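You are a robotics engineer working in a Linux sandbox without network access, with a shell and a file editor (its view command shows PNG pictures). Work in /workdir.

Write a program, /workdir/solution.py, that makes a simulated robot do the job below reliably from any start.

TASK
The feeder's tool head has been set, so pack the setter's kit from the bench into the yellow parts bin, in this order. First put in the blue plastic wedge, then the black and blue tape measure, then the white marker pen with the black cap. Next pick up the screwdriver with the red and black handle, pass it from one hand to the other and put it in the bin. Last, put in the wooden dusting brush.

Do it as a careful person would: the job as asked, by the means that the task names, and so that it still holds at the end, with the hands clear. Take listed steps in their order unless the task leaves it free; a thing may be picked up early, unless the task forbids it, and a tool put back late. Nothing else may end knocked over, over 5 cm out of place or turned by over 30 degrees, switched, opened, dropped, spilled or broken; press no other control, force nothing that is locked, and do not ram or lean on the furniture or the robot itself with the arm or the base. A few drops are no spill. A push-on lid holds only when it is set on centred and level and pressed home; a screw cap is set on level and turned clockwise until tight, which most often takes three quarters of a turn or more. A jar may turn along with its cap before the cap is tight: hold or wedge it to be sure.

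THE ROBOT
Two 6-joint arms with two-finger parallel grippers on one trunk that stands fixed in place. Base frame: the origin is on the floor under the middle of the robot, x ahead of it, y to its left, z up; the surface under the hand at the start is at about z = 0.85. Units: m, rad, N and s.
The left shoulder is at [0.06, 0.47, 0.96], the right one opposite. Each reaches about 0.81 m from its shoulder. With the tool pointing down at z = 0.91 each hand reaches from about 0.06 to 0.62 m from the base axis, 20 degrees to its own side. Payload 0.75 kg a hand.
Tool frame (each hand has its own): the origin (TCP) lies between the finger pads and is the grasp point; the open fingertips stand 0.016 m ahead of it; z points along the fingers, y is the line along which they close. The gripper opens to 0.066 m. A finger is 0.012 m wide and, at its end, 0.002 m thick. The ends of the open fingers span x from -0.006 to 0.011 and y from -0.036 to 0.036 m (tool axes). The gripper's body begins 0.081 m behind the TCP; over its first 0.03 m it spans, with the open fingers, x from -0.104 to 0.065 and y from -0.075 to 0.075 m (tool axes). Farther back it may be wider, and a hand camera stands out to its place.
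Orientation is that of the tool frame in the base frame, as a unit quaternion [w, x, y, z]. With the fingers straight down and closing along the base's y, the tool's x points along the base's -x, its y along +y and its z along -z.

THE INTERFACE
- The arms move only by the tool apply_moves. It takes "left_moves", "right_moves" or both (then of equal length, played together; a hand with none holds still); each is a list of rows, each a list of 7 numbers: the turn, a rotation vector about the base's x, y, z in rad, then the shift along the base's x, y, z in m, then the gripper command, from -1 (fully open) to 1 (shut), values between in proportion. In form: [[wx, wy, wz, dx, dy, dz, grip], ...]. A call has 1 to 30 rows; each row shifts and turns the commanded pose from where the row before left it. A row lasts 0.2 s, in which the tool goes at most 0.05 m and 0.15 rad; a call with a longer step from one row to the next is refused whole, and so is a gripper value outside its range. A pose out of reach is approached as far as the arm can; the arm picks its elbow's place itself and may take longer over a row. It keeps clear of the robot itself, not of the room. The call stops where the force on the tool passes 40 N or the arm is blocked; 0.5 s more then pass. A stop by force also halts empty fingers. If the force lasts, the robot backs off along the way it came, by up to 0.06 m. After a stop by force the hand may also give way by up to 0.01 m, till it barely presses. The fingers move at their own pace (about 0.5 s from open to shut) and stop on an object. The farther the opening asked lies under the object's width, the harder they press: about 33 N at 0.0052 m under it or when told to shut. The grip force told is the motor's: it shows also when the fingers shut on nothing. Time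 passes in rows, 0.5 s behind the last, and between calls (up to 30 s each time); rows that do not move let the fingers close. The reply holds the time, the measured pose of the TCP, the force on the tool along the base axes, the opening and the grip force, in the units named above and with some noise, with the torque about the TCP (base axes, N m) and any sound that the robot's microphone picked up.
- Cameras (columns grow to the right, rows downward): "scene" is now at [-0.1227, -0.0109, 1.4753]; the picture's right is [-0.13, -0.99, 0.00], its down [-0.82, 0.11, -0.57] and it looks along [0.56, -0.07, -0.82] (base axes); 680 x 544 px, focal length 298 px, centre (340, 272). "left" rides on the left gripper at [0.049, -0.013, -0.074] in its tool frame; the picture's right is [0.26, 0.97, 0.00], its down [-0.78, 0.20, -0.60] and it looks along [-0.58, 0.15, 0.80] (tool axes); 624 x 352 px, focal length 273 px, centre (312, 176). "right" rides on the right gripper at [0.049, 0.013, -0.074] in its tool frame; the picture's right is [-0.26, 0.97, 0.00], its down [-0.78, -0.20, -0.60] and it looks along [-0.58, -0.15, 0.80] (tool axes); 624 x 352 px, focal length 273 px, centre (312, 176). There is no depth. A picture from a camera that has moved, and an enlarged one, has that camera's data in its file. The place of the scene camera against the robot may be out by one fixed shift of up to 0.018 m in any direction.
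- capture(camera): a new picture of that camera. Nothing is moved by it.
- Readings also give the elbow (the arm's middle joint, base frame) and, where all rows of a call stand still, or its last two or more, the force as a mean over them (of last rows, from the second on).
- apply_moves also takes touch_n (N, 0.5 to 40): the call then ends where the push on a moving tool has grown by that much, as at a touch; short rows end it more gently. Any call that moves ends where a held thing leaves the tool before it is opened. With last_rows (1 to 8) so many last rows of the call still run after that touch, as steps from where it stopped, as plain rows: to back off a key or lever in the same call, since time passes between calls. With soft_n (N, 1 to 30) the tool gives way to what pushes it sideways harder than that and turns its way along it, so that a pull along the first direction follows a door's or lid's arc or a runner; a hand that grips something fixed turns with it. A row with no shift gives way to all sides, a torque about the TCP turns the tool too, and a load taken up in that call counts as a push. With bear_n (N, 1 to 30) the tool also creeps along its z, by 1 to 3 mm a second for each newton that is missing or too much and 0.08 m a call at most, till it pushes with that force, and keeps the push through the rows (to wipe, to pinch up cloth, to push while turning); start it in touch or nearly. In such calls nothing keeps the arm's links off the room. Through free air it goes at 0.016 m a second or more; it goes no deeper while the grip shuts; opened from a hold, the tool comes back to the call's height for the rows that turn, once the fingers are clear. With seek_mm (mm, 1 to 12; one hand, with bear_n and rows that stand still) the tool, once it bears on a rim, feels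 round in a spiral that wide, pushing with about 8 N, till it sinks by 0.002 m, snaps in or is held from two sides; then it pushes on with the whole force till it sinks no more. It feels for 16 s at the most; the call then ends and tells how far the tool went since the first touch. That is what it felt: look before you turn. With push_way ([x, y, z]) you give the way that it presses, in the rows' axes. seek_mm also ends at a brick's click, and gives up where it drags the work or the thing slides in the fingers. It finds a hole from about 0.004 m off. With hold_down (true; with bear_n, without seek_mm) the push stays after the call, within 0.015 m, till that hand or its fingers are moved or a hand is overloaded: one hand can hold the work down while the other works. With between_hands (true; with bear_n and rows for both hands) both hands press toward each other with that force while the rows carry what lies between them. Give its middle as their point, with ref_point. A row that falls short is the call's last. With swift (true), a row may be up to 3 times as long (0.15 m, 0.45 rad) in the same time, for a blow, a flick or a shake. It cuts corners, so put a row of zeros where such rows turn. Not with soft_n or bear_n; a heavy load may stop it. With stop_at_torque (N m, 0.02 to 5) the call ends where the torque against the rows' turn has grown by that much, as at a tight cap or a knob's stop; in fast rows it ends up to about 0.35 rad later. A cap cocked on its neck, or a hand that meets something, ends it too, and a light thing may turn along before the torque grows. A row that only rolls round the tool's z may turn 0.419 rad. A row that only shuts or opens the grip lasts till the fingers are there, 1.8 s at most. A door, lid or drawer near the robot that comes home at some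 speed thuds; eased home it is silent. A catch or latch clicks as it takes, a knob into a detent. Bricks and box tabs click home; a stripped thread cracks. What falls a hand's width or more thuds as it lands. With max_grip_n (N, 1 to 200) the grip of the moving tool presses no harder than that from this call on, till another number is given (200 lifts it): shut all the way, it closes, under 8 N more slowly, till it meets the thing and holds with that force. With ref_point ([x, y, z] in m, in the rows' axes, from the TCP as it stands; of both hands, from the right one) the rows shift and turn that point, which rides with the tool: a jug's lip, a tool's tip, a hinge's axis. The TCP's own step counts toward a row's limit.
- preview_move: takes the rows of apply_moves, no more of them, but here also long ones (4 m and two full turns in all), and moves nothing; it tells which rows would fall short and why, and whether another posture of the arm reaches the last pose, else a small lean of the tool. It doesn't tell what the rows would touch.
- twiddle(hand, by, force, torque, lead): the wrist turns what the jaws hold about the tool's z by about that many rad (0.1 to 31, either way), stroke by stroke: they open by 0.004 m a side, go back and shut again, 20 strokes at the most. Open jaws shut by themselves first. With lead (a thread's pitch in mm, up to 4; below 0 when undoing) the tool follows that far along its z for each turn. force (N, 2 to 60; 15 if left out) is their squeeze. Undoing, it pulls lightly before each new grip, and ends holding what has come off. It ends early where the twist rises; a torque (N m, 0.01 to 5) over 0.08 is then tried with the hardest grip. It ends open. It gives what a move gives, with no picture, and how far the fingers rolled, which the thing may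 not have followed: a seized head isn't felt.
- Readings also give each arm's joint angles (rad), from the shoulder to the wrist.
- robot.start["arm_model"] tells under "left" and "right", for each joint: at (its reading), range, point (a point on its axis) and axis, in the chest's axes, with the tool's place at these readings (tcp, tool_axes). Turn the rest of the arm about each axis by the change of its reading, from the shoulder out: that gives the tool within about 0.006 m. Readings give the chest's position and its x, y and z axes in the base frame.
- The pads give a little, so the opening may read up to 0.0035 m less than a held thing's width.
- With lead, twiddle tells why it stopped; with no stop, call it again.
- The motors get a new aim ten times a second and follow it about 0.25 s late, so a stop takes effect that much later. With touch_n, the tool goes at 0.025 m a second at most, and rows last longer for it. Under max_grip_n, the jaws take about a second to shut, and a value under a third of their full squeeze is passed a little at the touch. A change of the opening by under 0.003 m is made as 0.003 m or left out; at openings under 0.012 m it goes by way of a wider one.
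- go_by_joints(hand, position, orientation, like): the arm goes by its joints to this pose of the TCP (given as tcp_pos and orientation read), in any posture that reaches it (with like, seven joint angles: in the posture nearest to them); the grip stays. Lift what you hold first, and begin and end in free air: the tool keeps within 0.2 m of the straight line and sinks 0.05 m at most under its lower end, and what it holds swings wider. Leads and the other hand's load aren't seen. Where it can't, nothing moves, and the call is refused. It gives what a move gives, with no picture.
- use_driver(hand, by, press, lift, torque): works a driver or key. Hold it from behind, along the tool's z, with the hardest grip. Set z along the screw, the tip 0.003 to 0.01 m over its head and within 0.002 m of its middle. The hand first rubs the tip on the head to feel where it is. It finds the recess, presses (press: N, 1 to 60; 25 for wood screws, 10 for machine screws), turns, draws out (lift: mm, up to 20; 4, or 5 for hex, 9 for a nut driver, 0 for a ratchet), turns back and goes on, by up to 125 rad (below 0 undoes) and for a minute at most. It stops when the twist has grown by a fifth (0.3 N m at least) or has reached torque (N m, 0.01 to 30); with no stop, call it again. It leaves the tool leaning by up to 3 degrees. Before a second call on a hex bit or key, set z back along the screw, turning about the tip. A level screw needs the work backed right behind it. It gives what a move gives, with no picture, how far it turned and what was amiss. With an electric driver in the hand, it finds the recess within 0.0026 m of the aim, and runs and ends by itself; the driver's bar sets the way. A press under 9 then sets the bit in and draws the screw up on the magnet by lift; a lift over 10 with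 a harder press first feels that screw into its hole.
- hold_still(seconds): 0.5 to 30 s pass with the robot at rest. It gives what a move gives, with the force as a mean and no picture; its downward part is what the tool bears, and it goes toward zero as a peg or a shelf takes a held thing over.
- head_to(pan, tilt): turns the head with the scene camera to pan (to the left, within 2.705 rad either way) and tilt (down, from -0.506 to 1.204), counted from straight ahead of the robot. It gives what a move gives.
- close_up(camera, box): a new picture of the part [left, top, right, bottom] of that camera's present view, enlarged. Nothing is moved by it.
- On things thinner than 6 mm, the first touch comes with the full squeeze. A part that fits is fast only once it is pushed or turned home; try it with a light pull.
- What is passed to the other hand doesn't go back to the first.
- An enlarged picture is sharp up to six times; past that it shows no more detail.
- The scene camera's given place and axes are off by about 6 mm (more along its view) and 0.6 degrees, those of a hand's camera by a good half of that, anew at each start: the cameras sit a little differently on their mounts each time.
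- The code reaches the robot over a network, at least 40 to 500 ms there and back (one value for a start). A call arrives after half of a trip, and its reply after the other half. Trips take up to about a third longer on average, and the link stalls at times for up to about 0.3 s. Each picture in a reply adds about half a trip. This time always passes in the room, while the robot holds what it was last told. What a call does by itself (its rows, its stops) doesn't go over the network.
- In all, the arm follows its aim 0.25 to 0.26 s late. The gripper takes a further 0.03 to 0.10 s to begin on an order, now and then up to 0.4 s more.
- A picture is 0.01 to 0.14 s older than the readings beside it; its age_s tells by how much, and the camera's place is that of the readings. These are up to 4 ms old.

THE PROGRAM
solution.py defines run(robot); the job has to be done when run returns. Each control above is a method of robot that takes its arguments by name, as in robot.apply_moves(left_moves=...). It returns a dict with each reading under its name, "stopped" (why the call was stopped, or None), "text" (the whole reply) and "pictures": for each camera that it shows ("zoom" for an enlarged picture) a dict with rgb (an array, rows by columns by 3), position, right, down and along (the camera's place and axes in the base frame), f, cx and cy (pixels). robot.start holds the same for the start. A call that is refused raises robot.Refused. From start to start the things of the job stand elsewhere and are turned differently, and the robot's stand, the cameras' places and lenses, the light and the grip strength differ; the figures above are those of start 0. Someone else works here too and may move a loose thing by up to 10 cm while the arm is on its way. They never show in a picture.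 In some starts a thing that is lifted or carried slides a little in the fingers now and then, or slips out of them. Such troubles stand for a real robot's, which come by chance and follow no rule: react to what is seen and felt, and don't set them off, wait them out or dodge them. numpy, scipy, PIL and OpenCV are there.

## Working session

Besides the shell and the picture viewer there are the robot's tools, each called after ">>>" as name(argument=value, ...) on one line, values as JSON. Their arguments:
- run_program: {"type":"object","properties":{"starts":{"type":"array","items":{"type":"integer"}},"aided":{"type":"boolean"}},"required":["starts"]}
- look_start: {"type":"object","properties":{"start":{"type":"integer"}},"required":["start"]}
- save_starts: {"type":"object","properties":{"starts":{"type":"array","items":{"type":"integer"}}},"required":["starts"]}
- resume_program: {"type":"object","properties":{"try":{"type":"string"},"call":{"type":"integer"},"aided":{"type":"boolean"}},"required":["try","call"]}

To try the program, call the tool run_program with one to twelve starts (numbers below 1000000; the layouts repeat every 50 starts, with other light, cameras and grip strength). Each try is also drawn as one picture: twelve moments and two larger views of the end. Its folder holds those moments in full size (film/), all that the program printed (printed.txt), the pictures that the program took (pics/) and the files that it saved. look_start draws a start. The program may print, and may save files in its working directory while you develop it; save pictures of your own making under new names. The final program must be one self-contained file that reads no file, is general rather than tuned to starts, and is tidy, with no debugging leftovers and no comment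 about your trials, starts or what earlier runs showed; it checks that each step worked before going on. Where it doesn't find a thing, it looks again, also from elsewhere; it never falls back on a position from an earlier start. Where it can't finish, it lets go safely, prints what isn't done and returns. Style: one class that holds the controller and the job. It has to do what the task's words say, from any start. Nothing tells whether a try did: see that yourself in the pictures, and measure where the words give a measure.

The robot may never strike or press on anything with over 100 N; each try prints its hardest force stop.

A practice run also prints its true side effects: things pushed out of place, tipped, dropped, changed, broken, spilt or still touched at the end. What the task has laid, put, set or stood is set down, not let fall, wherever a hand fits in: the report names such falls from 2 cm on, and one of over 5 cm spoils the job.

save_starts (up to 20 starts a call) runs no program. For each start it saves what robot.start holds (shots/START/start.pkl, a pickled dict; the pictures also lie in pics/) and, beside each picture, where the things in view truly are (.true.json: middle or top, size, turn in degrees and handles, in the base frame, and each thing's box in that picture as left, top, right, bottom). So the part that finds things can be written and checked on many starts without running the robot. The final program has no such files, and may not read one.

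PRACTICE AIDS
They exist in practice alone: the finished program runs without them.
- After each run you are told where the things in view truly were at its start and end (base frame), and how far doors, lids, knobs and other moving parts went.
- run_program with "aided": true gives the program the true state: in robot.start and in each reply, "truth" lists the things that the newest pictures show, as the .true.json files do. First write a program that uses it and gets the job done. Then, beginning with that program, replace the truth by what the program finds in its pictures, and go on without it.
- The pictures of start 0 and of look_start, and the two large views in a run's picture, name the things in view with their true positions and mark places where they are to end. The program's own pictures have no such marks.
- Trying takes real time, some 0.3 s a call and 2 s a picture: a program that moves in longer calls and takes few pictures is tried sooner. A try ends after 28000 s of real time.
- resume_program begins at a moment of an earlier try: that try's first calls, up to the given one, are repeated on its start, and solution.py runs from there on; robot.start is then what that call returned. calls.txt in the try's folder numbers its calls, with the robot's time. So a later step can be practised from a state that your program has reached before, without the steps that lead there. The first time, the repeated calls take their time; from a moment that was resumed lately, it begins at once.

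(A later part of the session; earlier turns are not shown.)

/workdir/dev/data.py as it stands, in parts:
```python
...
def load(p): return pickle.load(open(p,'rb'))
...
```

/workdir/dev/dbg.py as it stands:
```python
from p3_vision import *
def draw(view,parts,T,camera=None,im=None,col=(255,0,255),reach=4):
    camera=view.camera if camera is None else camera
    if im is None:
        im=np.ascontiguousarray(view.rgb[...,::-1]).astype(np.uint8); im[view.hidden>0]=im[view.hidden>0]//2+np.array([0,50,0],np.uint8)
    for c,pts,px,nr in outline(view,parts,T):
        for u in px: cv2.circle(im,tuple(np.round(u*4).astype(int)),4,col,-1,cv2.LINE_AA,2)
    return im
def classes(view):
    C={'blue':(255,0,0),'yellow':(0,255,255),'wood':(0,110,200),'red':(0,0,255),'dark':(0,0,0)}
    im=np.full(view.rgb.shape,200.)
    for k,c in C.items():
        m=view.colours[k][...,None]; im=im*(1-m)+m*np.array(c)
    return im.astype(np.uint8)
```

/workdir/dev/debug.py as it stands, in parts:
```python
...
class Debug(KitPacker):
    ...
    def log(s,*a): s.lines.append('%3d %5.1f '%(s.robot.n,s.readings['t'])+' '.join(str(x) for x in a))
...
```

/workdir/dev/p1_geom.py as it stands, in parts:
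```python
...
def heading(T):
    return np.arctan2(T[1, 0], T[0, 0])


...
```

View /workdir/tmp/a.png

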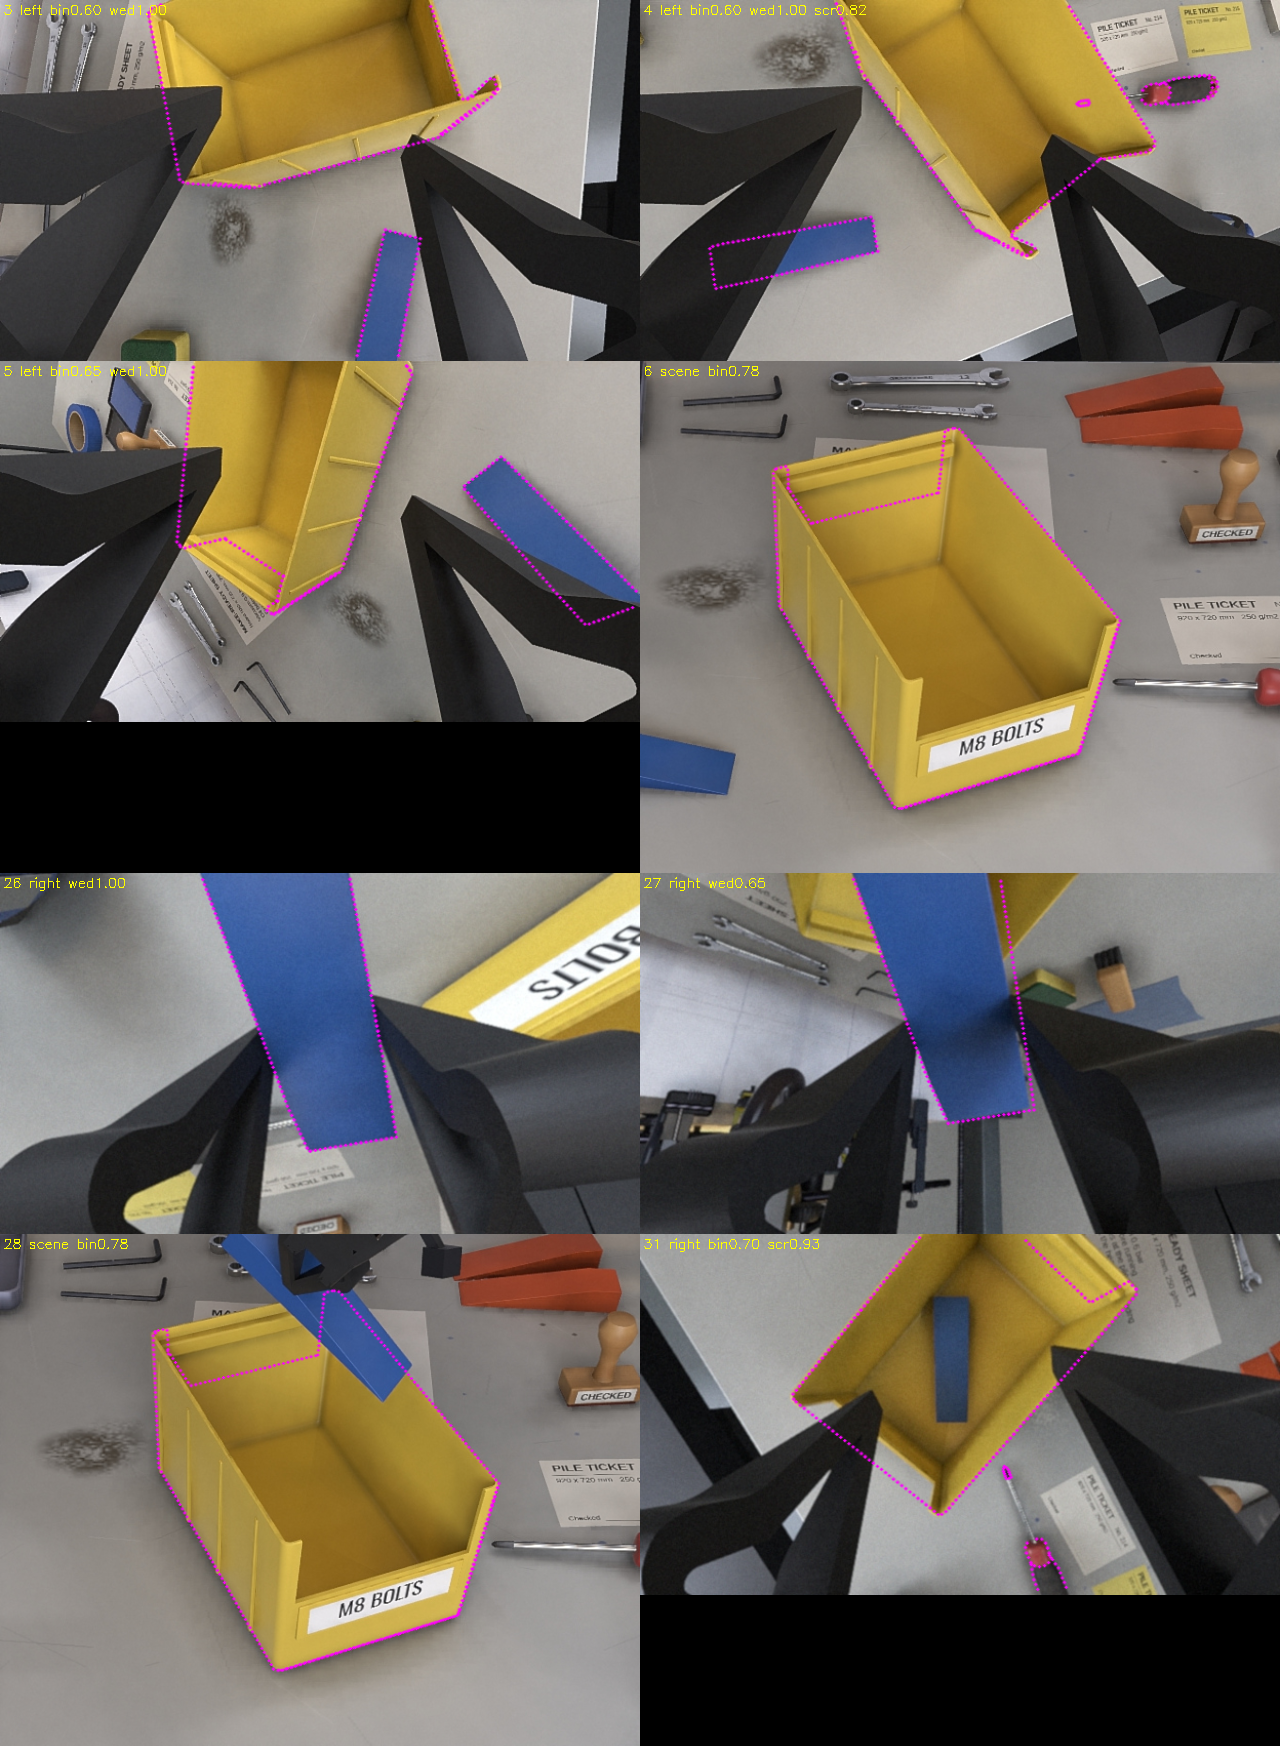

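```bash
cd /workdir/dev; cat p3_vision.py
```

```text
from p2_model import *
#---8<---


# ---------------------------------------------------------------- pictures

TILE = 0.16


def camera_pose(picture):
    axes = np.stack([picture[key] for key in ("right", "down", "along")], 1)
    return pose(picture["position"], Rotation.from_matrix(axes).as_rotvec())


def make_view(picture, whites):
    """A picture with its camera, a soft mask for each colour of the kit, and masks for what is out of sight.

    whites gathers the bench's colour in this camera's pictures, for those that show little of the bench.
    """
    rgb = cv2.GaussianBlur(np.asarray(picture["rgb"], np.float32), (0, 0), 0.7)
    whites.append(bench_colour(rgb))
    white = np.median(whites, axis=0)
    white *= np.clip(whites[-1].sum() / white.sum(), 0.85, 1.15)
    return Record(camera=camera_pose(picture), f=picture["f"], centre=np.array([picture["cx"], picture["cy"]]) - 0.5,
                  rgb=rgb, white=white, colours=colour_masks(rgb, white),
                  blind=np.zeros(rgb.shape[:2], np.uint8), hidden=np.zeros(rgb.shape[:2], np.uint8))


def bench_colour(rgb):
    """The colour of the grey bench top, which serves as the picture's white."""
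    pixels = rgb[::4, ::4].reshape(-1, 3) + 1
    level = pixels.mean(1)
    grey = (np.ptp(pixels, axis=1) < 0.3 * pixels.max(1)) & (level > 0.55 * np.percentile(level, 90))
    if grey.mean() < 0.02:
        return np.full(3, max(np.percentile(pixels.max(1), 90), 60.0))
    white = np.median(pixels[grey], axis=0)
    unclipped = grey & (pixels.max(1) < 250)
    if unclipped.mean() > 0.02:
        white = white.mean() * np.median(pixels[unclipped] / level[unclipped, None], axis=0)
    return white


def ramp(x, start, end):
    return np.clip((x - start) / (end - start), 0, 1)


def colour_masks(rgb, white):
    r, g, b = np.moveaxis((rgb + 6) / (white + 6), -1, 0).astype(np.float32)
    warm, sunny, level = np.log(r / g), np.log(g / b), np.maximum(np.maximum(r, g), b)
    lit = ramp(level, 0.15, 0.28)
    masks = {
        "blue": ramp(-warm - sunny, 0.2, 0.45) * lit,
        "yellow": ramp(sunny - warm, 0.3, 0.5) * ramp(warm, -0.15, -0.05) * lit,
        "wood": ramp(warm, 0.08, 0.17) * ramp(warm, 0.6, 0.45) * ramp(sunny, 0.12, 0.22)
        * ramp(sunny - warm, 0.45, 0.28) * lit,
        "red": ramp(warm, 0.35, 0.6) * ramp(sunny - warm, 0.0, -0.2) * lit,
    }
    plain = ramp(np.abs(warm) + np.abs(sunny), 0.5, 0.3)
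    masks["dark"] = ramp(level, 0.68, 0.45) * np.maximum(plain, 1 - lit)
    label = cv2.morphologyEx(masks["blue"], cv2.MORPH_CLOSE, np.ones((19, 19)))
    masks["case"] = np.max([ramp(level, 0.68, 0.45) * ramp(sunny, 0.5, 0.3) * ramp(warm, 0.5, 0.3), 1 - lit, label], 0)
    masks["white"] = ramp(level, 0.55, 0.8) * plain
    masks["steel"] = plain
    return masks


def project(view, points):
    local = apply(inverse(view.camera), points)
    return view.centre + view.f * local[..., :2] / np.maximum(local[..., 2:], 0.005)


def before_lens(view, T, points):
    """The corners of a convex part at the pose T, cut off where it reaches behind the camera."""
    depth = apply(inverse(view.camera) @ T, points)[:, 2] - 0.01
    front, back = depth > 0, depth <= 0
    share = (depth[front, None] / (depth[front, None] - depth[back]))[..., None]
    return np.vstack([points[front], (points[front, None] * (1 - share) + points[back] * share).reshape(-1, 3)])


def sample(image, pixels, outside=0):
    """The image's values at these (column, row) places; pixels is a grid of them."""
    return cv2.remap(image, pixels.astype(np.float32), None, cv2.INTER_LINEAR, borderValue=outside)


def paint(mask, pixels, value=1):
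    """Fills the convex hull of these pixels."""
    hull = cv2.convexHull(np.round(np.clip(pixels, -8000, 8000) * 8).astype(np.int32))
    cv2.fillConvexPoly(mask, hull, value, shift=3)


def inside(polygon, pixels):
    """Which pixels lie in the convex polygon, whose corners are in OpenCV's order."""
    side = np.roll(polygon, -1, 0) - polygon
    offset = pixels[:, None] - polygon
    return np.all(side[:, 0] * offset[..., 1] - side[:, 1] * offset[..., 0] >= 0, axis=1)


def outline(view, parts, T):
    """The visible outline of each part: (colour, points in the thing's frame, pixels, outward normals)."""
    hulls = []
    for colour, vertices in parts:
        vertices = before_lens(view, T, vertices)
        if len(vertices) > 3:
            pixels = project(view, apply(T, vertices))
            order = cv2.convexHull(pixels.astype(np.float32), returnPoints=False)[:, 0]
            depth = np.linalg.norm(apply(T, vertices).mean(0) - view.camera[:3, 3])
            hulls.append((colour, vertices[order], pixels[order], depth))
    height, width = view.hidden.shape
    for colour, vertices, polygon, depth in hulls:
        if colour in ("white", "steel") or len(vertices) < 3:
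            continue
        side = np.roll(polygon, -1, 0) - polygon
        length = np.linalg.norm(side, axis=1)
        ends = np.cumsum(length)
        along = np.linspace(0, ends[-1], int(np.clip(ends[-1] / 5, 12, 1500)), endpoint=False)
        edge = np.searchsorted(ends, along, side="right")
        share = 1 - (ends[edge] - along) / np.maximum(length[edge], 1e-9)
        far = apply(inverse(view.camera) @ T, vertices)[:, 2]
        share = share * far[edge] / (share * far[edge] + (1 - share) * np.roll(far, -1)[edge])
        points = vertices[edge] + share[:, None] * (np.roll(vertices, -1, 0) - vertices)[edge]
        pixels = project(view, apply(T, points))
        normals = unit(side[edge, ::-1] * [1, -1])
        seen = np.all((pixels > 3) & (pixels < [width - 4, height - 4]), axis=1)
        for other_colour, _, other, other_depth in hulls:
            if other is not polygon and (other_colour == colour or other_depth < depth):
                seen &= ~inside(other, pixels + 2 * normals)
        if seen.any():
            yield colour, points[seen], pixels[seen], normals[seen]


def find_edges(view, colour, pixels, normals, reach):
    """Looks along each normal for where the colour ends: (offset in pixels, found, open to view)."""
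    half = 4
    steps = np.arange(-reach - half, reach + half + 1)
    line = pixels[:, None] + steps[:, None] * normals[:, None]
    blocked = sample(view.hidden, line, 1) > 0
    total = np.cumsum(np.pad(sample(view.colours[colour], line), ((0, 0), (1, 0))), axis=1)
    k = np.arange(half, len(steps) - half)
    drop = (total[:, k] - total[:, k - half] - total[:, k + half + 1] + total[:, k + 1]) / half
    shut = np.cumsum(np.pad(blocked, ((0, 0), (1, 0))), axis=1)
    free = shut[:, k + half + 1] == shut[:, k - half]
    best = np.argmax(drop * free * (1 - 0.4 * np.abs(steps[k]) / reach), axis=1)
    rows = np.arange(len(pixels))
    found = (drop * free)[rows, best] > 0.3
    # The edge itself lies where the picture changes fastest.
    fine = steps[k][best][:, None] + np.arange(-3, 3.1, 0.5)
    profile = sample(view.rgb, pixels[:, None] + fine[..., None] * normals[:, None])
    slope = np.einsum("nkc,nc->nk", np.diff(profile, axis=1), unit(profile[:, -1] - profile[:, 0]))
    weight = np.maximum(slope - 0.5 * slope.max(1, keepdims=True), 0) + 1e-9
    return (weight * (fine[:, :-1] + 0.25)).sum(1) / weight.sum(1), found, free[:, reach]


def fit(view, parts, guess, spread, reaches, frame=None):
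    """Lays a shape's outline on the picture's edges, by a shift and a turn about the frame.

    spread is the standard deviation expected of these six numbers; reaches tells how many pixels far the edges are
    sought, round by round. Returns the pose, the share of the visible outline that matched, and what the edges
    alone say of the six numbers (reading, with its covariance).
    """
    frame = pose(guess[:3, 3]) if frame is None else frame
    spread, x = np.asarray(spread, float), np.zeros(6)
    grain = max(1.0, 0.0005 * view.f / np.linalg.norm(guess[:3, 3] - view.camera[:3, 3]))

    def placed(x):
        return frame @ pose((x * spread)[..., :3], (x * spread)[..., 3:]) @ inverse(frame) @ guess

    for reach in reaches:
        marks = [(points, pixels, normals, *find_edges(view, colour, pixels, normals, reach))
                 for colour, points, pixels, normals in outline(view, parts, placed(x))]
        if sum(mark[4].sum() for mark in marks) < 8:
            return Record(guess=guess, pose=guess, matched=0.0)
        points, pixels, normals, offset, found, free = (np.concatenate(column) for column in zip(*marks))
        moved = project(view, apply(placed(x + 1e-3 * np.eye(6)), points[found])) - pixels[found]
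        jacobian, error, step = (moved * normals[found]).sum(-1).T / 1e-3, -offset[found], np.zeros(6)
        for scale in (reach, reach / 2, reach / 3, reach / 4):
            weight = 1 / (1 + ((error + jacobian @ step) / max(scale, grain)) ** 2) ** 2 / (2 * grain + reach / 4) ** 2
            information = jacobian.T @ (weight[:, None] * jacobian) + np.eye(6)
            step = -np.linalg.solve(information, jacobian.T @ (weight * error) + x)
        x = x + step
    matched = (np.abs(error + jacobian @ step) < 2.2 * grain).sum() / (free | found).sum()
    doubt = np.linalg.inv(information - 0.99 * np.eye(6))
    return Record(guess=guess, pose=placed(x), matched=matched, reading=spread * (doubt @ information @ x),
                  covariance=doubt * np.outer(spread, spread))


def draw_shape(parts, T, eye, to_pixels, size):
    """For each colour of a shape, the mask of where it shows from this eye point."""
    colours, canvas = sorted({colour for colour, _ in parts}), np.zeros(size, np.uint8)
    placed = [(colour, apply(T, points)) for colour, points in parts]
    for colour, points in sorted(placed, key=lambda part: -np.linalg.norm(part[1].mean(0) - eye)):
        paint(canvas, to_pixels(points), 1 + colours.index(colour))
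    return {colour: (canvas == 1 + index).astype(np.uint8) for index, colour in enumerate(colours)}


def judge(view, name, sighting, strict=False):
    """Adds to a sighting how much of the thing is open to view, and how well that part agrees with the picture.

    A strict judge also wants to see both the black and the blue of the tape measure's case.
    """
    height, width = view.hidden.shape
    parts = [(colour, before_lens(view, sighting.pose, points)) for colour, points in SHAPES[name]]
    masks = draw_shape([part for part in parts if len(part[1])], sighting.pose, view.camera[:3, 3],
                       lambda points: project(view, points), (height, width))
    areas = [(view.colours[colour][(mask > 0) & (view.hidden == 0)], colour) for colour, mask in masks.items()]
    fills = [values.mean() for values, colour in areas if len(values) > 30 and colour != "steel"]
    if strict and "case" in masks and fills:
        area = np.any(list(masks.values()), 0) & (view.hidden == 0)
        fills += [15 * view.colours["blue"][area].mean(), 1.5 * view.colours["dark"][area].mean()]
    sighting.shown = (sample(view.hidden, project(view, apply(sighting.pose, CLOUDS[name]))[None], 1) == 0).mean()
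    sighting.quality = sighting.matched * ramp(min(fills, default=0.0), 0.1, 0.5)
    return sighting


def likely_poses(view, name, rest, places):
    """Slides drawings of a thing over the picture, laid flat on the bench, in tiles around these places.

    Returns (score, pose) for the best spot of each tile and heading.
    """
    parts, eye, level = SHAPES[name], view.camera[:3, 3], rest[2, 3]
    cell = 0.006 if name == "bin" else 0.003
    half, slack = 40, round(TILE / 2 / cell) + 2
    steps = cell * np.arange(-half - slack, half + slack + 1)
    results = []
    for place in places:
        middle = np.array([place[0], place[1], level])
        pixels = project(view, middle + np.stack(np.meshgrid(steps, steps, [0.0]), -1)[:, :, 0])
        visible = sample(view.hidden, pixels, 1) == 0
        evidence = {colour: (sample(view.colours[colour], pixels) - 0.5) * visible for colour, _ in parts}
        if (evidence[parts[0][0]][half // 2:-half // 2, half // 2:-half // 2] > 0).sum() < 8:
            continue

        def to_cells(points):
            flat = eye + (points - eye) * (eye[2] - level) / np.maximum(eye[2] - points[:, 2:], 0.01)
            return (flat - middle)[:, :2] / cell + half

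        for yaw in np.radians(np.arange(0, 360, 10)):
            T = pose([place[0], place[1], 0], yaw * UP) @ rest
            score = best = 0.0
            for colour, mask in draw_shape(parts, T, eye, to_cells, (2 * half + 1,) * 2).items():
                if colour != "steel":
                    around = mask if colour == "white" else cv2.dilate(mask, np.ones((7, 7), np.uint8))
                    kernel = (2.0 * mask - around).astype(np.float32) * (0.3 if colour == "white" else 1)
                    score = score + cv2.matchTemplate(evidence[colour], kernel, cv2.TM_CCORR)
                    best += np.abs(kernel).sum() / 2
            _, top, _, spot = cv2.minMaxLoc(score)
            results.append((top / best, shifted(T, [(spot[0] - slack) * cell, (spot[1] - slack) * cell, 0])))
    return results


def sight(view, name, guess, spread, strict=False):
    """Fits a thing near a guessed pose and judges the fit."""
    pixels_per_metre = view.f / np.linalg.norm(guess[:3, 3] - view.camera[:3, 3])
    reaches = np.geomspace(np.clip(pixels_per_metre * 0.012, 8, 30), np.clip(pixels_per_metre * 0.002, 4, 7), 6)
    return judge(view, name, fit(view, SHAPES[name], guess, spread, reaches.round().astype(int)), strict)


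def search(view, name, rests, places, spread, strict=True):
    """The best sighting of a thing that lies in one of these ways near one of these places, or None."""
    candidates = sorted((c for rest in rests for c in likely_poses(view, name, rest, places)), key=lambda c: -c[0])
    tried, best = [], None
    for score, T in candidates:
        if len(tried) == 8 or score < max(0.2, 0.6 * candidates[0][0]):
            break
        if all(distance(T, other) > 0.02 or angle_between(T, other) > 0.4 for other in tried):
            tried.append(T)
            sighting = sight(view, name, T, spread, strict)
            sighting.merit = sighting.quality + score
            if best is None or sighting.merit > best.merit:
                best = sighting
    return best
```

```bash
cd /workdir/dev; cat > t_moved.py <<'EOF'
import pickle,glob,sys,numpy as np
# jumps of things that lie on the bench while nobody holds them; and bin qualities
for f in sorted(glob.glob('../runs/0[34][0-9]_*/log.pkl')+glob.glob('../runs/05*/log.pkl')):
    try: V=pickle.load(open(f,'rb'))
    except Exception as e: continue
    last={}; taken=set()
    for i,v in enumerate(V):
        for h,x in v.get('held',{}).items(): taken.add(x[0])
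        for n,t in v['truth'].items():
            if n in last and n not in taken:
                d=np.linalg.norm(np.subtract(t['centre'],last[n]['centre']))
                if d>0.012: print(f.split('/')[2],i,n,'moved %.0f mm turned %.0f'%(d*1000,(t['yaw']-last[n]['yaw']+180)%360-180))
            last[n]=t
EOF
python3 t_moved.py | awk '{print}' | tail -70
```

```text
030_start22 9 wedge moved 544 mm turned 55
030_start22 10 wedge moved 544 mm turned -55
030_start22 11 wedge moved 577 mm turned 67
030_start22 12 wedge moved 577 mm turned -67
030_start53 9 wedge moved 638 mm turned -106
030_start53 10 wedge moved 638 mm turned 106
030_start53 11 wedge moved 673 mm turned -94
030_start53 12 wedge moved 673 mm turned 94
030_start58 9 wedge moved 688 mm turned -3
030_start58 10 wedge moved 688 mm turned 3
030_start58 11 wedge moved 717 mm turned 9
030_start58 12 wedge moved 717 mm turned -9
030_start58 13 wedge moved 688 mm turned -3
030_start58 14 wedge moved 688 mm turned 3
030_start61 11 wedge moved 693 mm turned 106
030_start61 12 wedge moved 693 mm turned -106
030_start66 9 wedge moved 646 mm turned -173
030_start66 10 wedge moved 646 mm turned 173
030_start66 11 wedge moved 672 mm turned -161
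030_start66 12 wedge moved 672 mm turned 161
030_start66 13 wedge moved 646 mm turned -173
030_start66 14 wedge moved 646 mm turned 173
031_start29 33 marker moved 51 mm turned 0
031_start29 34 marker moved 23 mm turned 1
036_start35 65 brush moved 51 mm turned -1
036_start36 6 bin moved 98 mm turned 0
036_start37 68 brush moved 59 mm turned 0
038_start159 41 marker moved 59 mm turned 0
038_start159 42 marker moved 33 mm turned 3
038_start162 8 wedge moved 22 mm turned 0
038_start162 9 wedge moved 70 mm turned 0
038_start166 6 bin moved 99 mm turned 1
038_start169 69 brush moved 60 mm turned 0
044_start182 110 bin moved 48 mm turned 14
045_start173 10 wedge moved 57 mm turned 1
045_start176 36 marker moved 71 mm turned 1
047_start47 44 screwdriver moved 56 mm turned -2
047_start47 45 screwdriver moved 42 mm turned -1
049_start200 44 screwdriver moved 70 mm turned 5
050_start227 91 bin moved 15 mm turned 2
```

```bash
cd /workdir/dev; cat > t_flip.py <<'EOF'
import pickle,glob,sys,numpy as np, collections
from p1_geom import *
off=collections.defaultdict(list); rows=[]
for f in sorted(glob.glob('../runs/03[5-9]_*/log.pkl')+glob.glob('../runs/0[45]*/log.pkl')):
    try: V=pickle.load(open(f,'rb'))
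    except Exception as e: continue
    taken=set()
    for i,v in enumerate(V):
        for h,x in v.get('held',{}).items(): taken.add(x[0])
        for n,P in v['poses'].items():
            t=v['truth'].get(n)
            if t and n not in taken and np.linalg.norm(P[:2,3]-t['centre'][:2])<0.05:
                d=(np.degrees(heading(P))-t['yaw'])%360
                off[n].append(round(d/90)%4); rows.append((f.split('/')[2],n,i,round(d/90)%4))
for n in off: print(n,collections.Counter(off[n]))
main={n:collections.Counter(off[n]).most_common(1)[0][0] for n in off}
bad=collections.defaultdict(list)
for r,n,i,k in rows:
    if k!=main[n]: bad[r,n].append(i)
for k,v in bad.items(): print(k,v[0],v[-1],len(v))
print(len({r[0] for r in rows}),'runs')
EOF
python3 t_flip.py
```

```text
bin Counter({0: 5105, 2: 91})
wedge Counter({0: 522, 2: 8})
brush Counter({2: 2415, 0: 1919})
marker Counter({0: 2477})
screwdriver Counter({0: 3308})
tape Counter({0: 1510, 2: 87})
('036_start35', 'brush') 2 68 66
('036_start73', 'brush') 2 65 64
('036_start73', 'tape') 2 2 1
('036_start77', 'brush') 2 68 67
('036_start81', 'brush') 2 70 69
('036_start82', 'brush') 2 76 75
('036_start82', 'tape') 3 27 25
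('036_start84', 'brush') 2 63 62
('038_start158', 'brush') 2 65 64
('038_start160', 'brush') 2 59 58
('038_start160', 'bin') 28 30 3
('038_start161', 'bin') 4 4 1
('038_start162', 'brush') 2 64 63
('038_start167', 'brush') 2 64 63
('038_start168', 'brush') 2 65 64
('044_start177', 'brush') 2 75 74
('044_start182', 'brush') 2 122 121
('044_start182', 'tape') 3 32 30
('045_start171', 'brush') 60 62 3
('045_start172', 'wedge') 6 13 8
('045_start173', 'brush') 2 91 90
('045_start173', 'bin') 4 5 2
('045_start175', 'brush') 2 63 62
('045_start176', 'brush') 2 67 66
('045_start176', 'bin') 28 29 2
('045_start179', 'brush') 2 59 58
('045_start180', 'brush') 2 63 62
('045_start181', 'brush') 2 65 64
('047_start46', 'brush') 2 75 74
('049_start202', 'brush') 2 67 66
('049_start202', 'bin') 26 36 11
('049_start217', 'brush') 2 59 58
('049_start235', 'brush') 2 70 68
('049_start246', 'brush') 2 65 64
('050_start213', 'bin') 5 5 1
('050_start227', 'brush') 2 81 80
('050_start227', 'bin') 5 74 70
('050_start232', 'brush') 2 79 78
('050_start232', 'tape') 3 33 31
('050_start232', 'bin') 4 4 1
('050_start240', 'brush') 2 59 58
('050_start296', 'brush') 2 59 58
67 runs
```

```bash
cd /workdir/runs/045_start172; grep -n "" log.txt | sed -n 1,95p | cut -c1-170 | grep -v stage; for r in 038_start160 045_start176 049_start202 038_start161 045_start173 050_start213 050_start232; do echo $r; grep -B2 -A2 -m2 "fuse bin.*REJECT" ../$r/log.txt | cut -c1-150; done
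```

```text
1:  1   0.8 reset left lag 0 moved [ 1 -1 -1] 
2:  3   4.6 reset right lag 0 moved [ 1  1 -2] 
3:  6   8.8 view 0 scene
4:  6   8.8   fuse bin q0.95 sh1.00  err [13  3] -0.4
5:  6   8.8   discover bin True
6:  6   8.8 SURVEY wedge brush screwdriver marker tape
7:  7   8.8 view 1 scene
8:  7   8.8   fuse bin q0.98 sh0.93  err [19  3] -0.6
9:  7   8.8   discover wedge False
10:  7   8.8   fuse brush q0.97 sh1.00  err [20  1] -0.9
11:  7   8.8   discover brush True
12:  7   8.8   discover screwdriver False
13:  7   8.8   fuse marker q0.93 sh1.00  err [22  2] -1.9
14:  7   8.8   discover marker True
15:  7   8.8   discover tape False
16:  8   8.8 view 2 scene
17:  8   8.8   fuse bin q0.98 sh0.67  err [19  3] -0.6
18:  8   8.8   discover wedge False
19:  8   8.8   fuse screwdriver q0.81 sh1.00  err [8 3] -0.8
20:  8   8.8   discover screwdriver True
21:  8   8.8   fuse tape q0.91 sh1.00  err [13  2] 1.1
22:  8   8.8   discover tape True
23:  8   8.8 PLAN hold left screwdriver c13 fall 9 at -55
24:  8   8.8 PLAN hold left tape c28 fall 16 at 1
25:  8   8.8 PLAN hold right tape c28 fall 15 at -1
26:  8   8.8 PICK wedge edge 0.318
27:  8   8.8 FIND wedge
28:  8   8.8 SURVEY wedge
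29:  9   8.8 view 3 scene
30:  9   8.8   fuse bin q0.98 sh0.93  err [19  3] -0.7
31:  9   8.8   fuse brush q0.97 sh1.00  err [21  1] -0.8
32:  9   8.8   fuse marker q0.93 sh1.00  err [22  3] -1.4
33:  9   8.8   discover wedge False
34: 10   8.8 view 4 scene
35: 10   8.8   fuse bin q0.98 sh0.67  err [19  3] -0.6
36: 10   8.8   fuse screwdriver q0.87 sh1.00  err [9 2] -0.9
37: 10   8.8   fuse tape q0.93 sh1.00  err [13  2] 0.6
38: 10   8.8   discover wedge False
39: 12  44.6 view 5 left
40: 12  44.6   fuse brush q0.97 sh1.00  err [13  5] -2.2
41: 12  44.6   fuse wedge q1.00 sh1.00  err [5 3] -1.7
42: 12  44.6   discover wedge True
43: 12  44.6 PLAN grasp left wedge c44 True at 23
44: 15  49.6 view 6 left
45: 15  49.6   fuse bin q0.99 sh0.85  err [7 2] -0.6
46: 15  49.6   fuse marker q0.79 sh1.00  err [12  1] -0.1
47: 18  59.8 view 7 left
48: 18  59.8   fuse bin q0.98 sh0.85  err [ 5 -4] -0.4
49: 18  59.8   fuse marker q0.93 sh0.93  err [10 -3] -0.4
50: 18  59.8   fuse tape q1.00 sh0.43  err [ 1 -5] -2.0
51: 21  68.2 view 8 left
52: 21  68.2   fuse bin q1.00 sh0.78  err [ 5 -4] -0.5
53: 21  68.2   fuse brush q0.92 sh0.34  err [ 7 -5] -0.3
54: 21  68.2   fuse marker q0.95 sh0.84  err [ 8 -5] -0.9
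55: 21  68.2   fuse wedge q0.97 sh0.85  err [ 0 -8] 0.5
56: 24  71.8 view 9 scene
57: 24  71.8   fuse bin q0.92 sh1.00  err [ 3 -4] -0.4
58: 25  71.8 view 10 left
59: 25  71.8   fuse brush q0.99 sh0.85  err [ 6 -6] -0.4
60: 25  71.8   fuse wedge q0.73 sh0.79  err [ -8 -12] -0.3
61: 25  71.8 PICK wedge edge 0.302
62: 25  71.8 PLAN grasp left wedge c40 True at 27
63: 28  75.8 view 11 scene
64: 28  75.8   fuse bin q0.91 sh1.00  err [ 1 -4] -0.4
65: 29  75.8 view 12 left
66: 29  75.8   fuse brush q0.97 sh0.83  err [ 3 -7] -0.2
67: 29  75.8   fuse wedge q0.69 sh0.83  err [ -9 -13] -0.1
68: 31  77.5 view 13 left
69: 31  77.5   fuse brush q0.96 sh0.57  err [ 3 -7] -0.0
70: 31  77.5   fuse marker q0.86 sh0.35  err [ 4 -6] -1.1
71: 31  77.5   fuse wedge q0.68 sh0.66  err [-11 -14] -0.5
72: 32  78.8 grip left 66 -> 66.1 0.0
78: 38  83.8 ease left [-1  1 -1] [ 0.2  0.3 -0.1] F [-9.7, 6.6, 6.4]
79: 40  86.4 grip left 0 -> 37.6 28.2
80: 42  87.6 view 14 left
81: 42  87.6 hold wedge q [0.4, 0.57] moved [ 1 -1 -1] [-0.1  7.7  0.2] gap 37.6 ERR [18 -6 -2] yaw -3 slope -4/9
82: 42  87.6 PLAN place left c41 fall 31 [-2 31] [45.1 -8.3  1.8] z 900 tilt 20.3
83: 43  89.3 reset left lag -28 moved [-1  1 -5] 
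84: 45  92.2 view 15 left
85: 45  92.2 hold wedge q [0.76] moved [-1 -1 -1] [-0.   1.8  0.3] gap 37.6 ERR [19 -5 -5] yaw -2 slope 7/17
86: 46  92.2 view 16 scene
87: 46  92.2   fuse bin q0.98 sh0.94  err [ 0 -4] -0.5
88: 46  92.2 PLAN place left c43 fall 33 [ 1 32] [48.2 -6.1  1.6] z 899 tilt 19.3
038_start160
119 193.2 hold tape q [0.73, 0.75] moved [0 0 1] [-0.1  0.8 -0. ] gap 31.5 ERR [ 2  4 -2] yaw 1 slope 2/18
120 193.2 view 27 scene
120 193.2   fuse bin q0.64 sh0.66 REJECT err [ 2 -4] 0.2
120 193.2   fuse bin q0.64 sh0.66  err [ 3 -5] 0.0
120 193.2   discover bin True
--
130 212.0   fuse bin q0.67 sh0.83  err [ 3 -4] 0.6
132 215.7 view 30 scene
132 215.7   fuse bin q0.67 sh1.00 REJECT err [ 3 -4] 0.6
132 215.7   fuse bin q0.67 sh1.00  err [ 2 -3] -0.1
132 215.7   discover bin True
045_start176
115 210.4 hold tape q [0.61, 0.67] moved [-1  0  1] [ 0.1 -2.2 -0.1] gap 31.6 ERR [ 3  5 -1] yaw 1 slope -1/1
116 210.4 view 27 scene
116 210.4   fuse bin q0.69 sh0.68 REJECT err [ 5 -3] 0.7
116 210.4   fuse bin q0.69 sh0.68  err [ 5 -2] -0.8
116 210.4   discover bin True
--
126 234.0   fuse brush q0.88 sh0.62  err [6 0] -0.2
129 245.2 view 29 right
129 245.2   fuse bin q0.99 sh0.75 REJECT err [ 5 -1] 0.5
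129 245.2   fuse bin q0.99 sh0.75  err [ 7 -1] 0.6
129 245.2   discover bin True
049_start202
105 216.9   fuse screwdriver q0.92 sh0.67  err [-2  4] 0.9
108 227.1 view 25 right
108 227.1   fuse bin q0.66 sh0.84 REJECT err [-3  4] 0.3
108 227.1   fuse bin q0.66 sh0.84  err [ 2 16] 0.0
108 227.1   discover bin True
--
159 308.8 reset right lag -30 moved [ 0  0 -4] 
161 310.4 view 36 right
161 310.4   fuse bin q0.96 sh0.79 REJECT err [0 7] 0.7
161 310.4   fuse bin q0.96 sh0.79  err [-1  4] 0.7
161 310.4   discover bin True
038_start161
  8   8.8 PLAN grasp left wedge c53 True at 50
 11  37.0 view 3 left
 11  37.0   fuse bin q0.83 sh0.77 REJECT err [10 12] -0.6
 11  37.0   fuse bin q0.83 sh0.77  err [ 0 16] -0.4
 11  37.0   discover bin True
 14  48.4 view 4 left
 14  48.4   fuse bin q0.97 sh0.83 REJECT err [ 0 16] -0.4
 14  48.4   fuse bin q0.97 sh0.83  err [-1 -1] 0.2
 14  48.4   discover bin True
045_start173
  8   6.5 PLAN grasp left wedge c31 True at 41
 11  24.6 view 3 left
 11  24.6   fuse bin q0.89 sh0.76 REJECT err [17  5] 0.4
 11  24.6   fuse bin q0.89 sh0.76  err [ 6 -2] -2.8
 11  24.6   discover bin True
--
 14  35.4   fuse bin q0.67 sh0.89  err [14 -2] 0.7
 17  44.0 view 5 left
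 17  44.0   fuse bin q0.88 sh0.77 REJECT err [14 -2] 0.7
 17  44.0   fuse bin q0.88 sh0.77  err [-16  -7] 1.7
 17  44.0   discover bin True
050_start213
 11  36.8   fuse brush q0.98 sh0.66  err [ 5 -3] -0.8
 14  48.0 view 4 left
 14  48.0   fuse bin q0.87 sh0.78 REJECT err [ 4 -1] 0.1
 14  48.0   fuse bin q0.87 sh0.78  err [30 23] -2.6
 14  48.0   discover bin True
 14  48.0   fuse screwdriver q0.83 sh1.00  err [4 6] -1.5
 17  57.9 view 5 left
 17  57.9   fuse bin q0.87 sh0.87 REJECT err [29 26] -3.0
 17  57.9   fuse bin q0.87 sh0.87  err [5 5] -0.5
 17  57.9   discover bin True
050_start232
  8   6.5 PLAN grasp left wedge (0.008, 0.028, 0.45) c132 True at 20 roll 0.0 d 422
 11  31.1 view 3 left
 11  31.1   fuse bin q0.91 sh0.84 REJECT err [20 -7] 0.2
 11  31.1   fuse bin q0.91 sh0.84  err [  0 -14] 0.6
 11  31.1   discover bin True
 14  42.3 view 4 left
 14  42.3   fuse bin q0.98 sh0.87 REJECT err [  0 -14] 0.6
 14  42.3   fuse bin q0.98 sh0.87  err [ 7 -7] -1.7
 14  42.3   discover bin True
```

```bash
cd /workdir/dev; cat sv.py; sed -n 1,98p p2_model.py; ls; nproc
```

```text
"""sv.py run idx[,idx..] [cols] [width] [c] -> tmp/a.png ; draws best sighting per name"""
import sys,pickle,glob
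from dbg import *
def load_view(r):
    p=dict(r['pic']); p['rgb']=cv2.imdecode(p['rgb'],1)[...,::-1]
    v=make_view(p,list(r.get('whites',[]))); v.camera=r['camera']; h,w=v.blind.shape
    v.blind=np.unpackbits(r['blind'])[:h*w].reshape(h,w); v.hidden=v.blind.copy(); v.raw=p['rgb']
    return v
def views(run):
    V=pickle.load(open((glob.glob('/workdir/runs/%s/log.pkl'%run)+glob.glob('/workdir/runs/%s*/log.pkl'%run))[0],'rb')); W={}
    for r in V:
        w=W.setdefault(r['source'],[]); r['whites']=list(w)
        if len(w)<12: w.append(bench_colour(cv2.GaussianBlur(cv2.imdecode(r['pic']['rgb'],1)[...,::-1].astype(np.float32),(0,0),.7)))
    return V
if __name__=='__main__':
    V=views(sys.argv[1]); idx=[int(i) for i in sys.argv[2].split(',')]
    cols=int(sys.argv[3]) if len(sys.argv)>3 else 2; W=int(sys.argv[4]) if len(sys.argv)>4 else 624
    opt=sys.argv[5] if len(sys.argv)>5 else ''
    ims=[]
    for i in idx:
        r=V[i]; v=load_view(r)
        im=classes(v) if 'c' in opt else np.ascontiguousarray(v.raw[...,::-1])
        if 'b' in opt: im=np.clip(255*(im/255.)**0.6,0,255).astype(np.uint8)
        best={}
        for s in r['seen']:
            if s[0] not in best or s[4]>best[s[0]][4]: best[s[0]]=s
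        txt='%d %s '%(i,r['tag'])
        for n,s in best.items():
            if s[5]<0.1 or 'n' in opt: continue
            v.camera=s[1]; im=draw(v,SHAPES[n],s[3],im=im,col=(255,0,255) if s[4]>.58 else (0,0,255))
            if 'g' in opt: im=draw(v,SHAPES[n],s[2],im=im,col=(0,255,0))
            txt+='%s%.2f '%(n[:3],s[4])
        if 'h' in opt:
            cs,_=cv2.findContours(v.blind,cv2.RETR_LIST,cv2.CHAIN_APPROX_NONE); cv2.drawContours(im,cs,-1,(0,200,0),1)
        im=cv2.resize(im,(W,round(im.shape[0]*W/im.shape[1])),interpolation=cv2.INTER_AREA)
        cv2.putText(im,txt,(3,14),0,.45,(0,255,255),1); ims.append(im)
    rows=[]
    for k in range(0,len(ims),cols):
        row=ims[k:k+cols]; h=max(i.shape[0] for i in row)
        row=[np.pad(i,((0,h-i.shape[0]),(0,0),(0,0))) for i in row]; row+=[row[0]*0]*(cols-len(row)); rows.append(np.hstack(row))
    cv2.imwrite('/workdir/tmp/a.png',np.vstack(rows))
from p1_geom import *
#---8<---


# ---------------------------------------------------------------- shapes
# A shape is a list of convex parts, each (colour, corner points), about the middle of the thing.

def prism(profile, half_width):
    """An outline in x and z, drawn out along y."""
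    return np.array([(x, y, z) for x, z in profile for y in (-half_width, half_width)])


def disc(radius, start=0.0, end=2 * np.pi):
    return [(radius * np.cos(a), radius * np.sin(a)) for a in np.linspace(start, end, 17)]


def bin_shape():
    """The bin: x across, y from its low front to its back; the walls lean out a little."""
    full, low = (-0.0625, 0.0618), (-0.0625, 0.0066)
    across, front, back = (-0.0716, 0.0716), (-0.1166, -0.1136), (0.1139, 0.1169)
    parts = [block(across, back, full), block(across, front, low), block(across, (0.106, 0.1169), (0.042, 0.051)),
             block(across, (-0.1166, 0.1169), (-0.0625, -0.0585))]
    for side in (-1, 1):
        parts.append(np.vstack([block([side * 0.0746], (-0.1136, 0.1139), full),
                                block([side * 0.0716], (-0.1166, 0.1169), full)]))
        parts.append(block((side * 0.0635, side * 0.0716), front, full))
    for points in parts:
        points[:, :2] *= 1 - 0.2 * (0.0618 - points[:, 2:])
    return [("yellow", points) for points in parts]


def finger_shape(gap, whole=False):
    """The two fingers in the tool frame: their pointed halves, or with the bulging roots as well."""
    parts = [np.vstack([block((-0.0018, 0.0081), (0.0004, 0.0024), [0.016]),
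                        block((-0.0211, 0.0198), (0.0055, 0.0255), [-0.04])])]
    if whole:
        parts.append(np.vstack([block((-0.022, 0.022), (0.005, 0.026), (-0.04, -0.066)),
                                block((-0.029, 0.028), (0.005, 0.029), (-0.047, -0.058))]))
    return [("dark", (points + [0, gap / 2, 0]) * [1, side, 1]) for points in parts for side in (-1, 1)]


# The rest of the hand in the tool frame: slide rail, motor, the two camera heads, wrist.
HAND_BODY = [("dark", np.vstack([block(*sides) for sides in blocks])) for blocks in (
    [((-0.021, 0.021), (-0.075, 0.075), (-0.107, -0.077)), ((-0.036, 0.029), (-0.03, 0.03), (-0.107, -0.079))],
    [((-0.06, 0.025), (-0.022, 0.022), (-0.135, -0.1))],
    [((0.04, 0.065), (-0.025, 0.025), (-0.093, -0.068))],
    [((-0.104, -0.085), (-0.022, 0.022), [-0.092]), ((-0.111, -0.06), (-0.022, 0.022), (-0.135, -0.107))],
    [((-0.035, 0.03), (-0.035, 0.035), (-0.23, -0.135))])]

SHAPES = {
    "bin": bin_shape(),
    "wedge": [("blue", prism([(-0.07, -0.011), (-0.07, -0.0097), (0.042, 0.0107), (0.07, 0.0107), (0.07, -0.011)],
                             0.0188))],
    "tape": [("case", np.vstack([prism(disc(0.0336 - r, 0, np.pi) + [(r - 0.0342, r - 0.033), (0.036 - r, r - 0.033)],
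                                       0.013 + r) for r in (0, 0.0026)])),
             ("case", prism(disc(0.025), 0.0185)),
             ("blue", prism([(0.016, 0.029), (0.0218, 0.0305), (0.0298, 0.0228), (0.0285, 0.0167)], 0.0065))],
    "marker": [("dark", lathe((0.0188, 0.0096), (0.0637, 0.0096), (0.0668, 0.008))),
               ("white", lathe((-0.061, 0.0085), (0.0188, 0.0085))),
               ("dark", lathe((-0.068, 0.0078), (-0.067, 0.0087), (-0.061, 0.0087)))],
    "screwdriver": [("red", lathe((-0.1015, 0.007), (-0.0995, 0.0125), (-0.094, 0.0167), (-0.0855, 0.017))),
                    ("dark", lathe((-0.0855, 0.017), (-0.045, 0.0172), (-0.0244, 0.0128))),
                    ("red", lathe((-0.0244, 0.0128), (-0.008, 0.0136), (-0.0035, 0.0122))),
                    ("steel", lathe((-0.0035, 0.003), (0.087, 0.003))),
                    ("dark", lathe((0.087, 0.003), (0.097, 0.003), (0.102, 0.001)))],
    "brush": [("wood", rounded((-0.065, 0.065), (-0.018, 0.018), (0.0057, 0.023), 0.0055)),
              ("dark", block((-0.0605, 0.0605), (-0.0158, 0.0158), (-0.023, 0.0057)))],
}


# How each thing is held, in its own frame: the span of x and the z at which it may be gripped, the x at which it
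# balances, how much a grip away from there counts against it, and the turns about x at which it can lie.
HOLDS = {
    "wedge": Record(span=(0.02, 0.056), level=0.002, balance=0.018, droop=2.5, rests=(0, 90, 180, 270)),
    "tape": Record(span=(-0.003, 0.003), level=0.013, balance=0.0, droop=100, rests=(0, 90, 270)),
    "marker": Record(span=(-0.045, 0.045), level=0.0, balance=0.0, droop=3, rests=(0,)),
    "screwdriver": Record(span=(-0.068, -0.014), level=0.0, balance=-0.035, droop=6, rests=(0,)),
    "brush": Record(span=(-0.04, 0.04), level=0.012, balance=0.0, droop=6, rests=(0, 90, 180, 270)),
}
# Lying on its side, the tape measure fits between the fingers only aslant, across its back corner.
TAPE_CORNER = pose([-0.014, 0, -0.0035], [0, -0.26, 0])
CLOUDS = {name: cloud(parts, 110) for name, parts in SHAPES.items()}
FINGER_CLOUD, BODY_CLOUD = cloud(finger_shape(0.02, whole=True)[::2], 70), cloud(HAND_BODY, 300)


def hand_cloud(gap):
    finger = FINGER_CLOUD - [0, gap / 2 - 0.01, 0]
    return np.vstack([finger, finger * [1, -1, 1], BODY_CLOUD])


def resting_poses(name):
    """The ways in which a thing can lie on the bench at the origin, the usual one first."""
    poses = []
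    for degrees in HOLDS[name].rests if name in HOLDS else (0,):
        slope = {("screwdriver", 0): 0.056, ("wedge", 180): -0.18}.get((name, degrees), 0.0)
        T = about(1, slope) @ about(0, np.radians(degrees))
        poses.append(shifted(T, UP * (BENCH - apply(T, corners(SHAPES[name]))[:, 2].min())))
    return poses
a7.py
build.sh
carve.py
common.py
data.py
dbg.py
debug.py
e1.py
e2.py
e3.py
e4.py
e5.py
e6.py
e7.py
e8.py
e9.py
ed.py
edges.json
ev.sh
fitfinger.py
fitshape.py
fittape.py
fittape2.py
insp.py
layouts.json
layouts.py
lg.sh
lib0.py
mk.sh
mock.py
mont.py
old_p6.py
old_vision.py
only.py
ov.py
p1_geom.py
p2_model.py
p3_vision.py
p4_arm.py
p5_plan.py
p5b_bin.py
p6_job.py
p6_job_049.py
reports.py
shapes.json
shapes_p.py
solution_run046.py
sv.py
t_abort.py
t_bin.py
t_bin2.py
t_clear.py
t_col.py
t_disc.py
t_edge.py
t_edge2.py
t_edges.py
t_fall.py
t_flat.py
t_flip.py
t_fp.py
t_gap.py
t_grasp.py
t_hold.py
t_lag.py
t_mc.py
t_moved.py
t_moves.py
t_near.py
t_near2.py
t_opt.py
t_pass.py
t_passlog.py
t_plan.py
t_q.py
t_rim.py
t_rim2.py
t_sd.py
t_search.py
t_show.py
t_slips.py
t_tape.py
t_txt.py
t_wb.py
t_white.py
vi.sh
x1.py
x2.py
x3.py
x4.py
2
```

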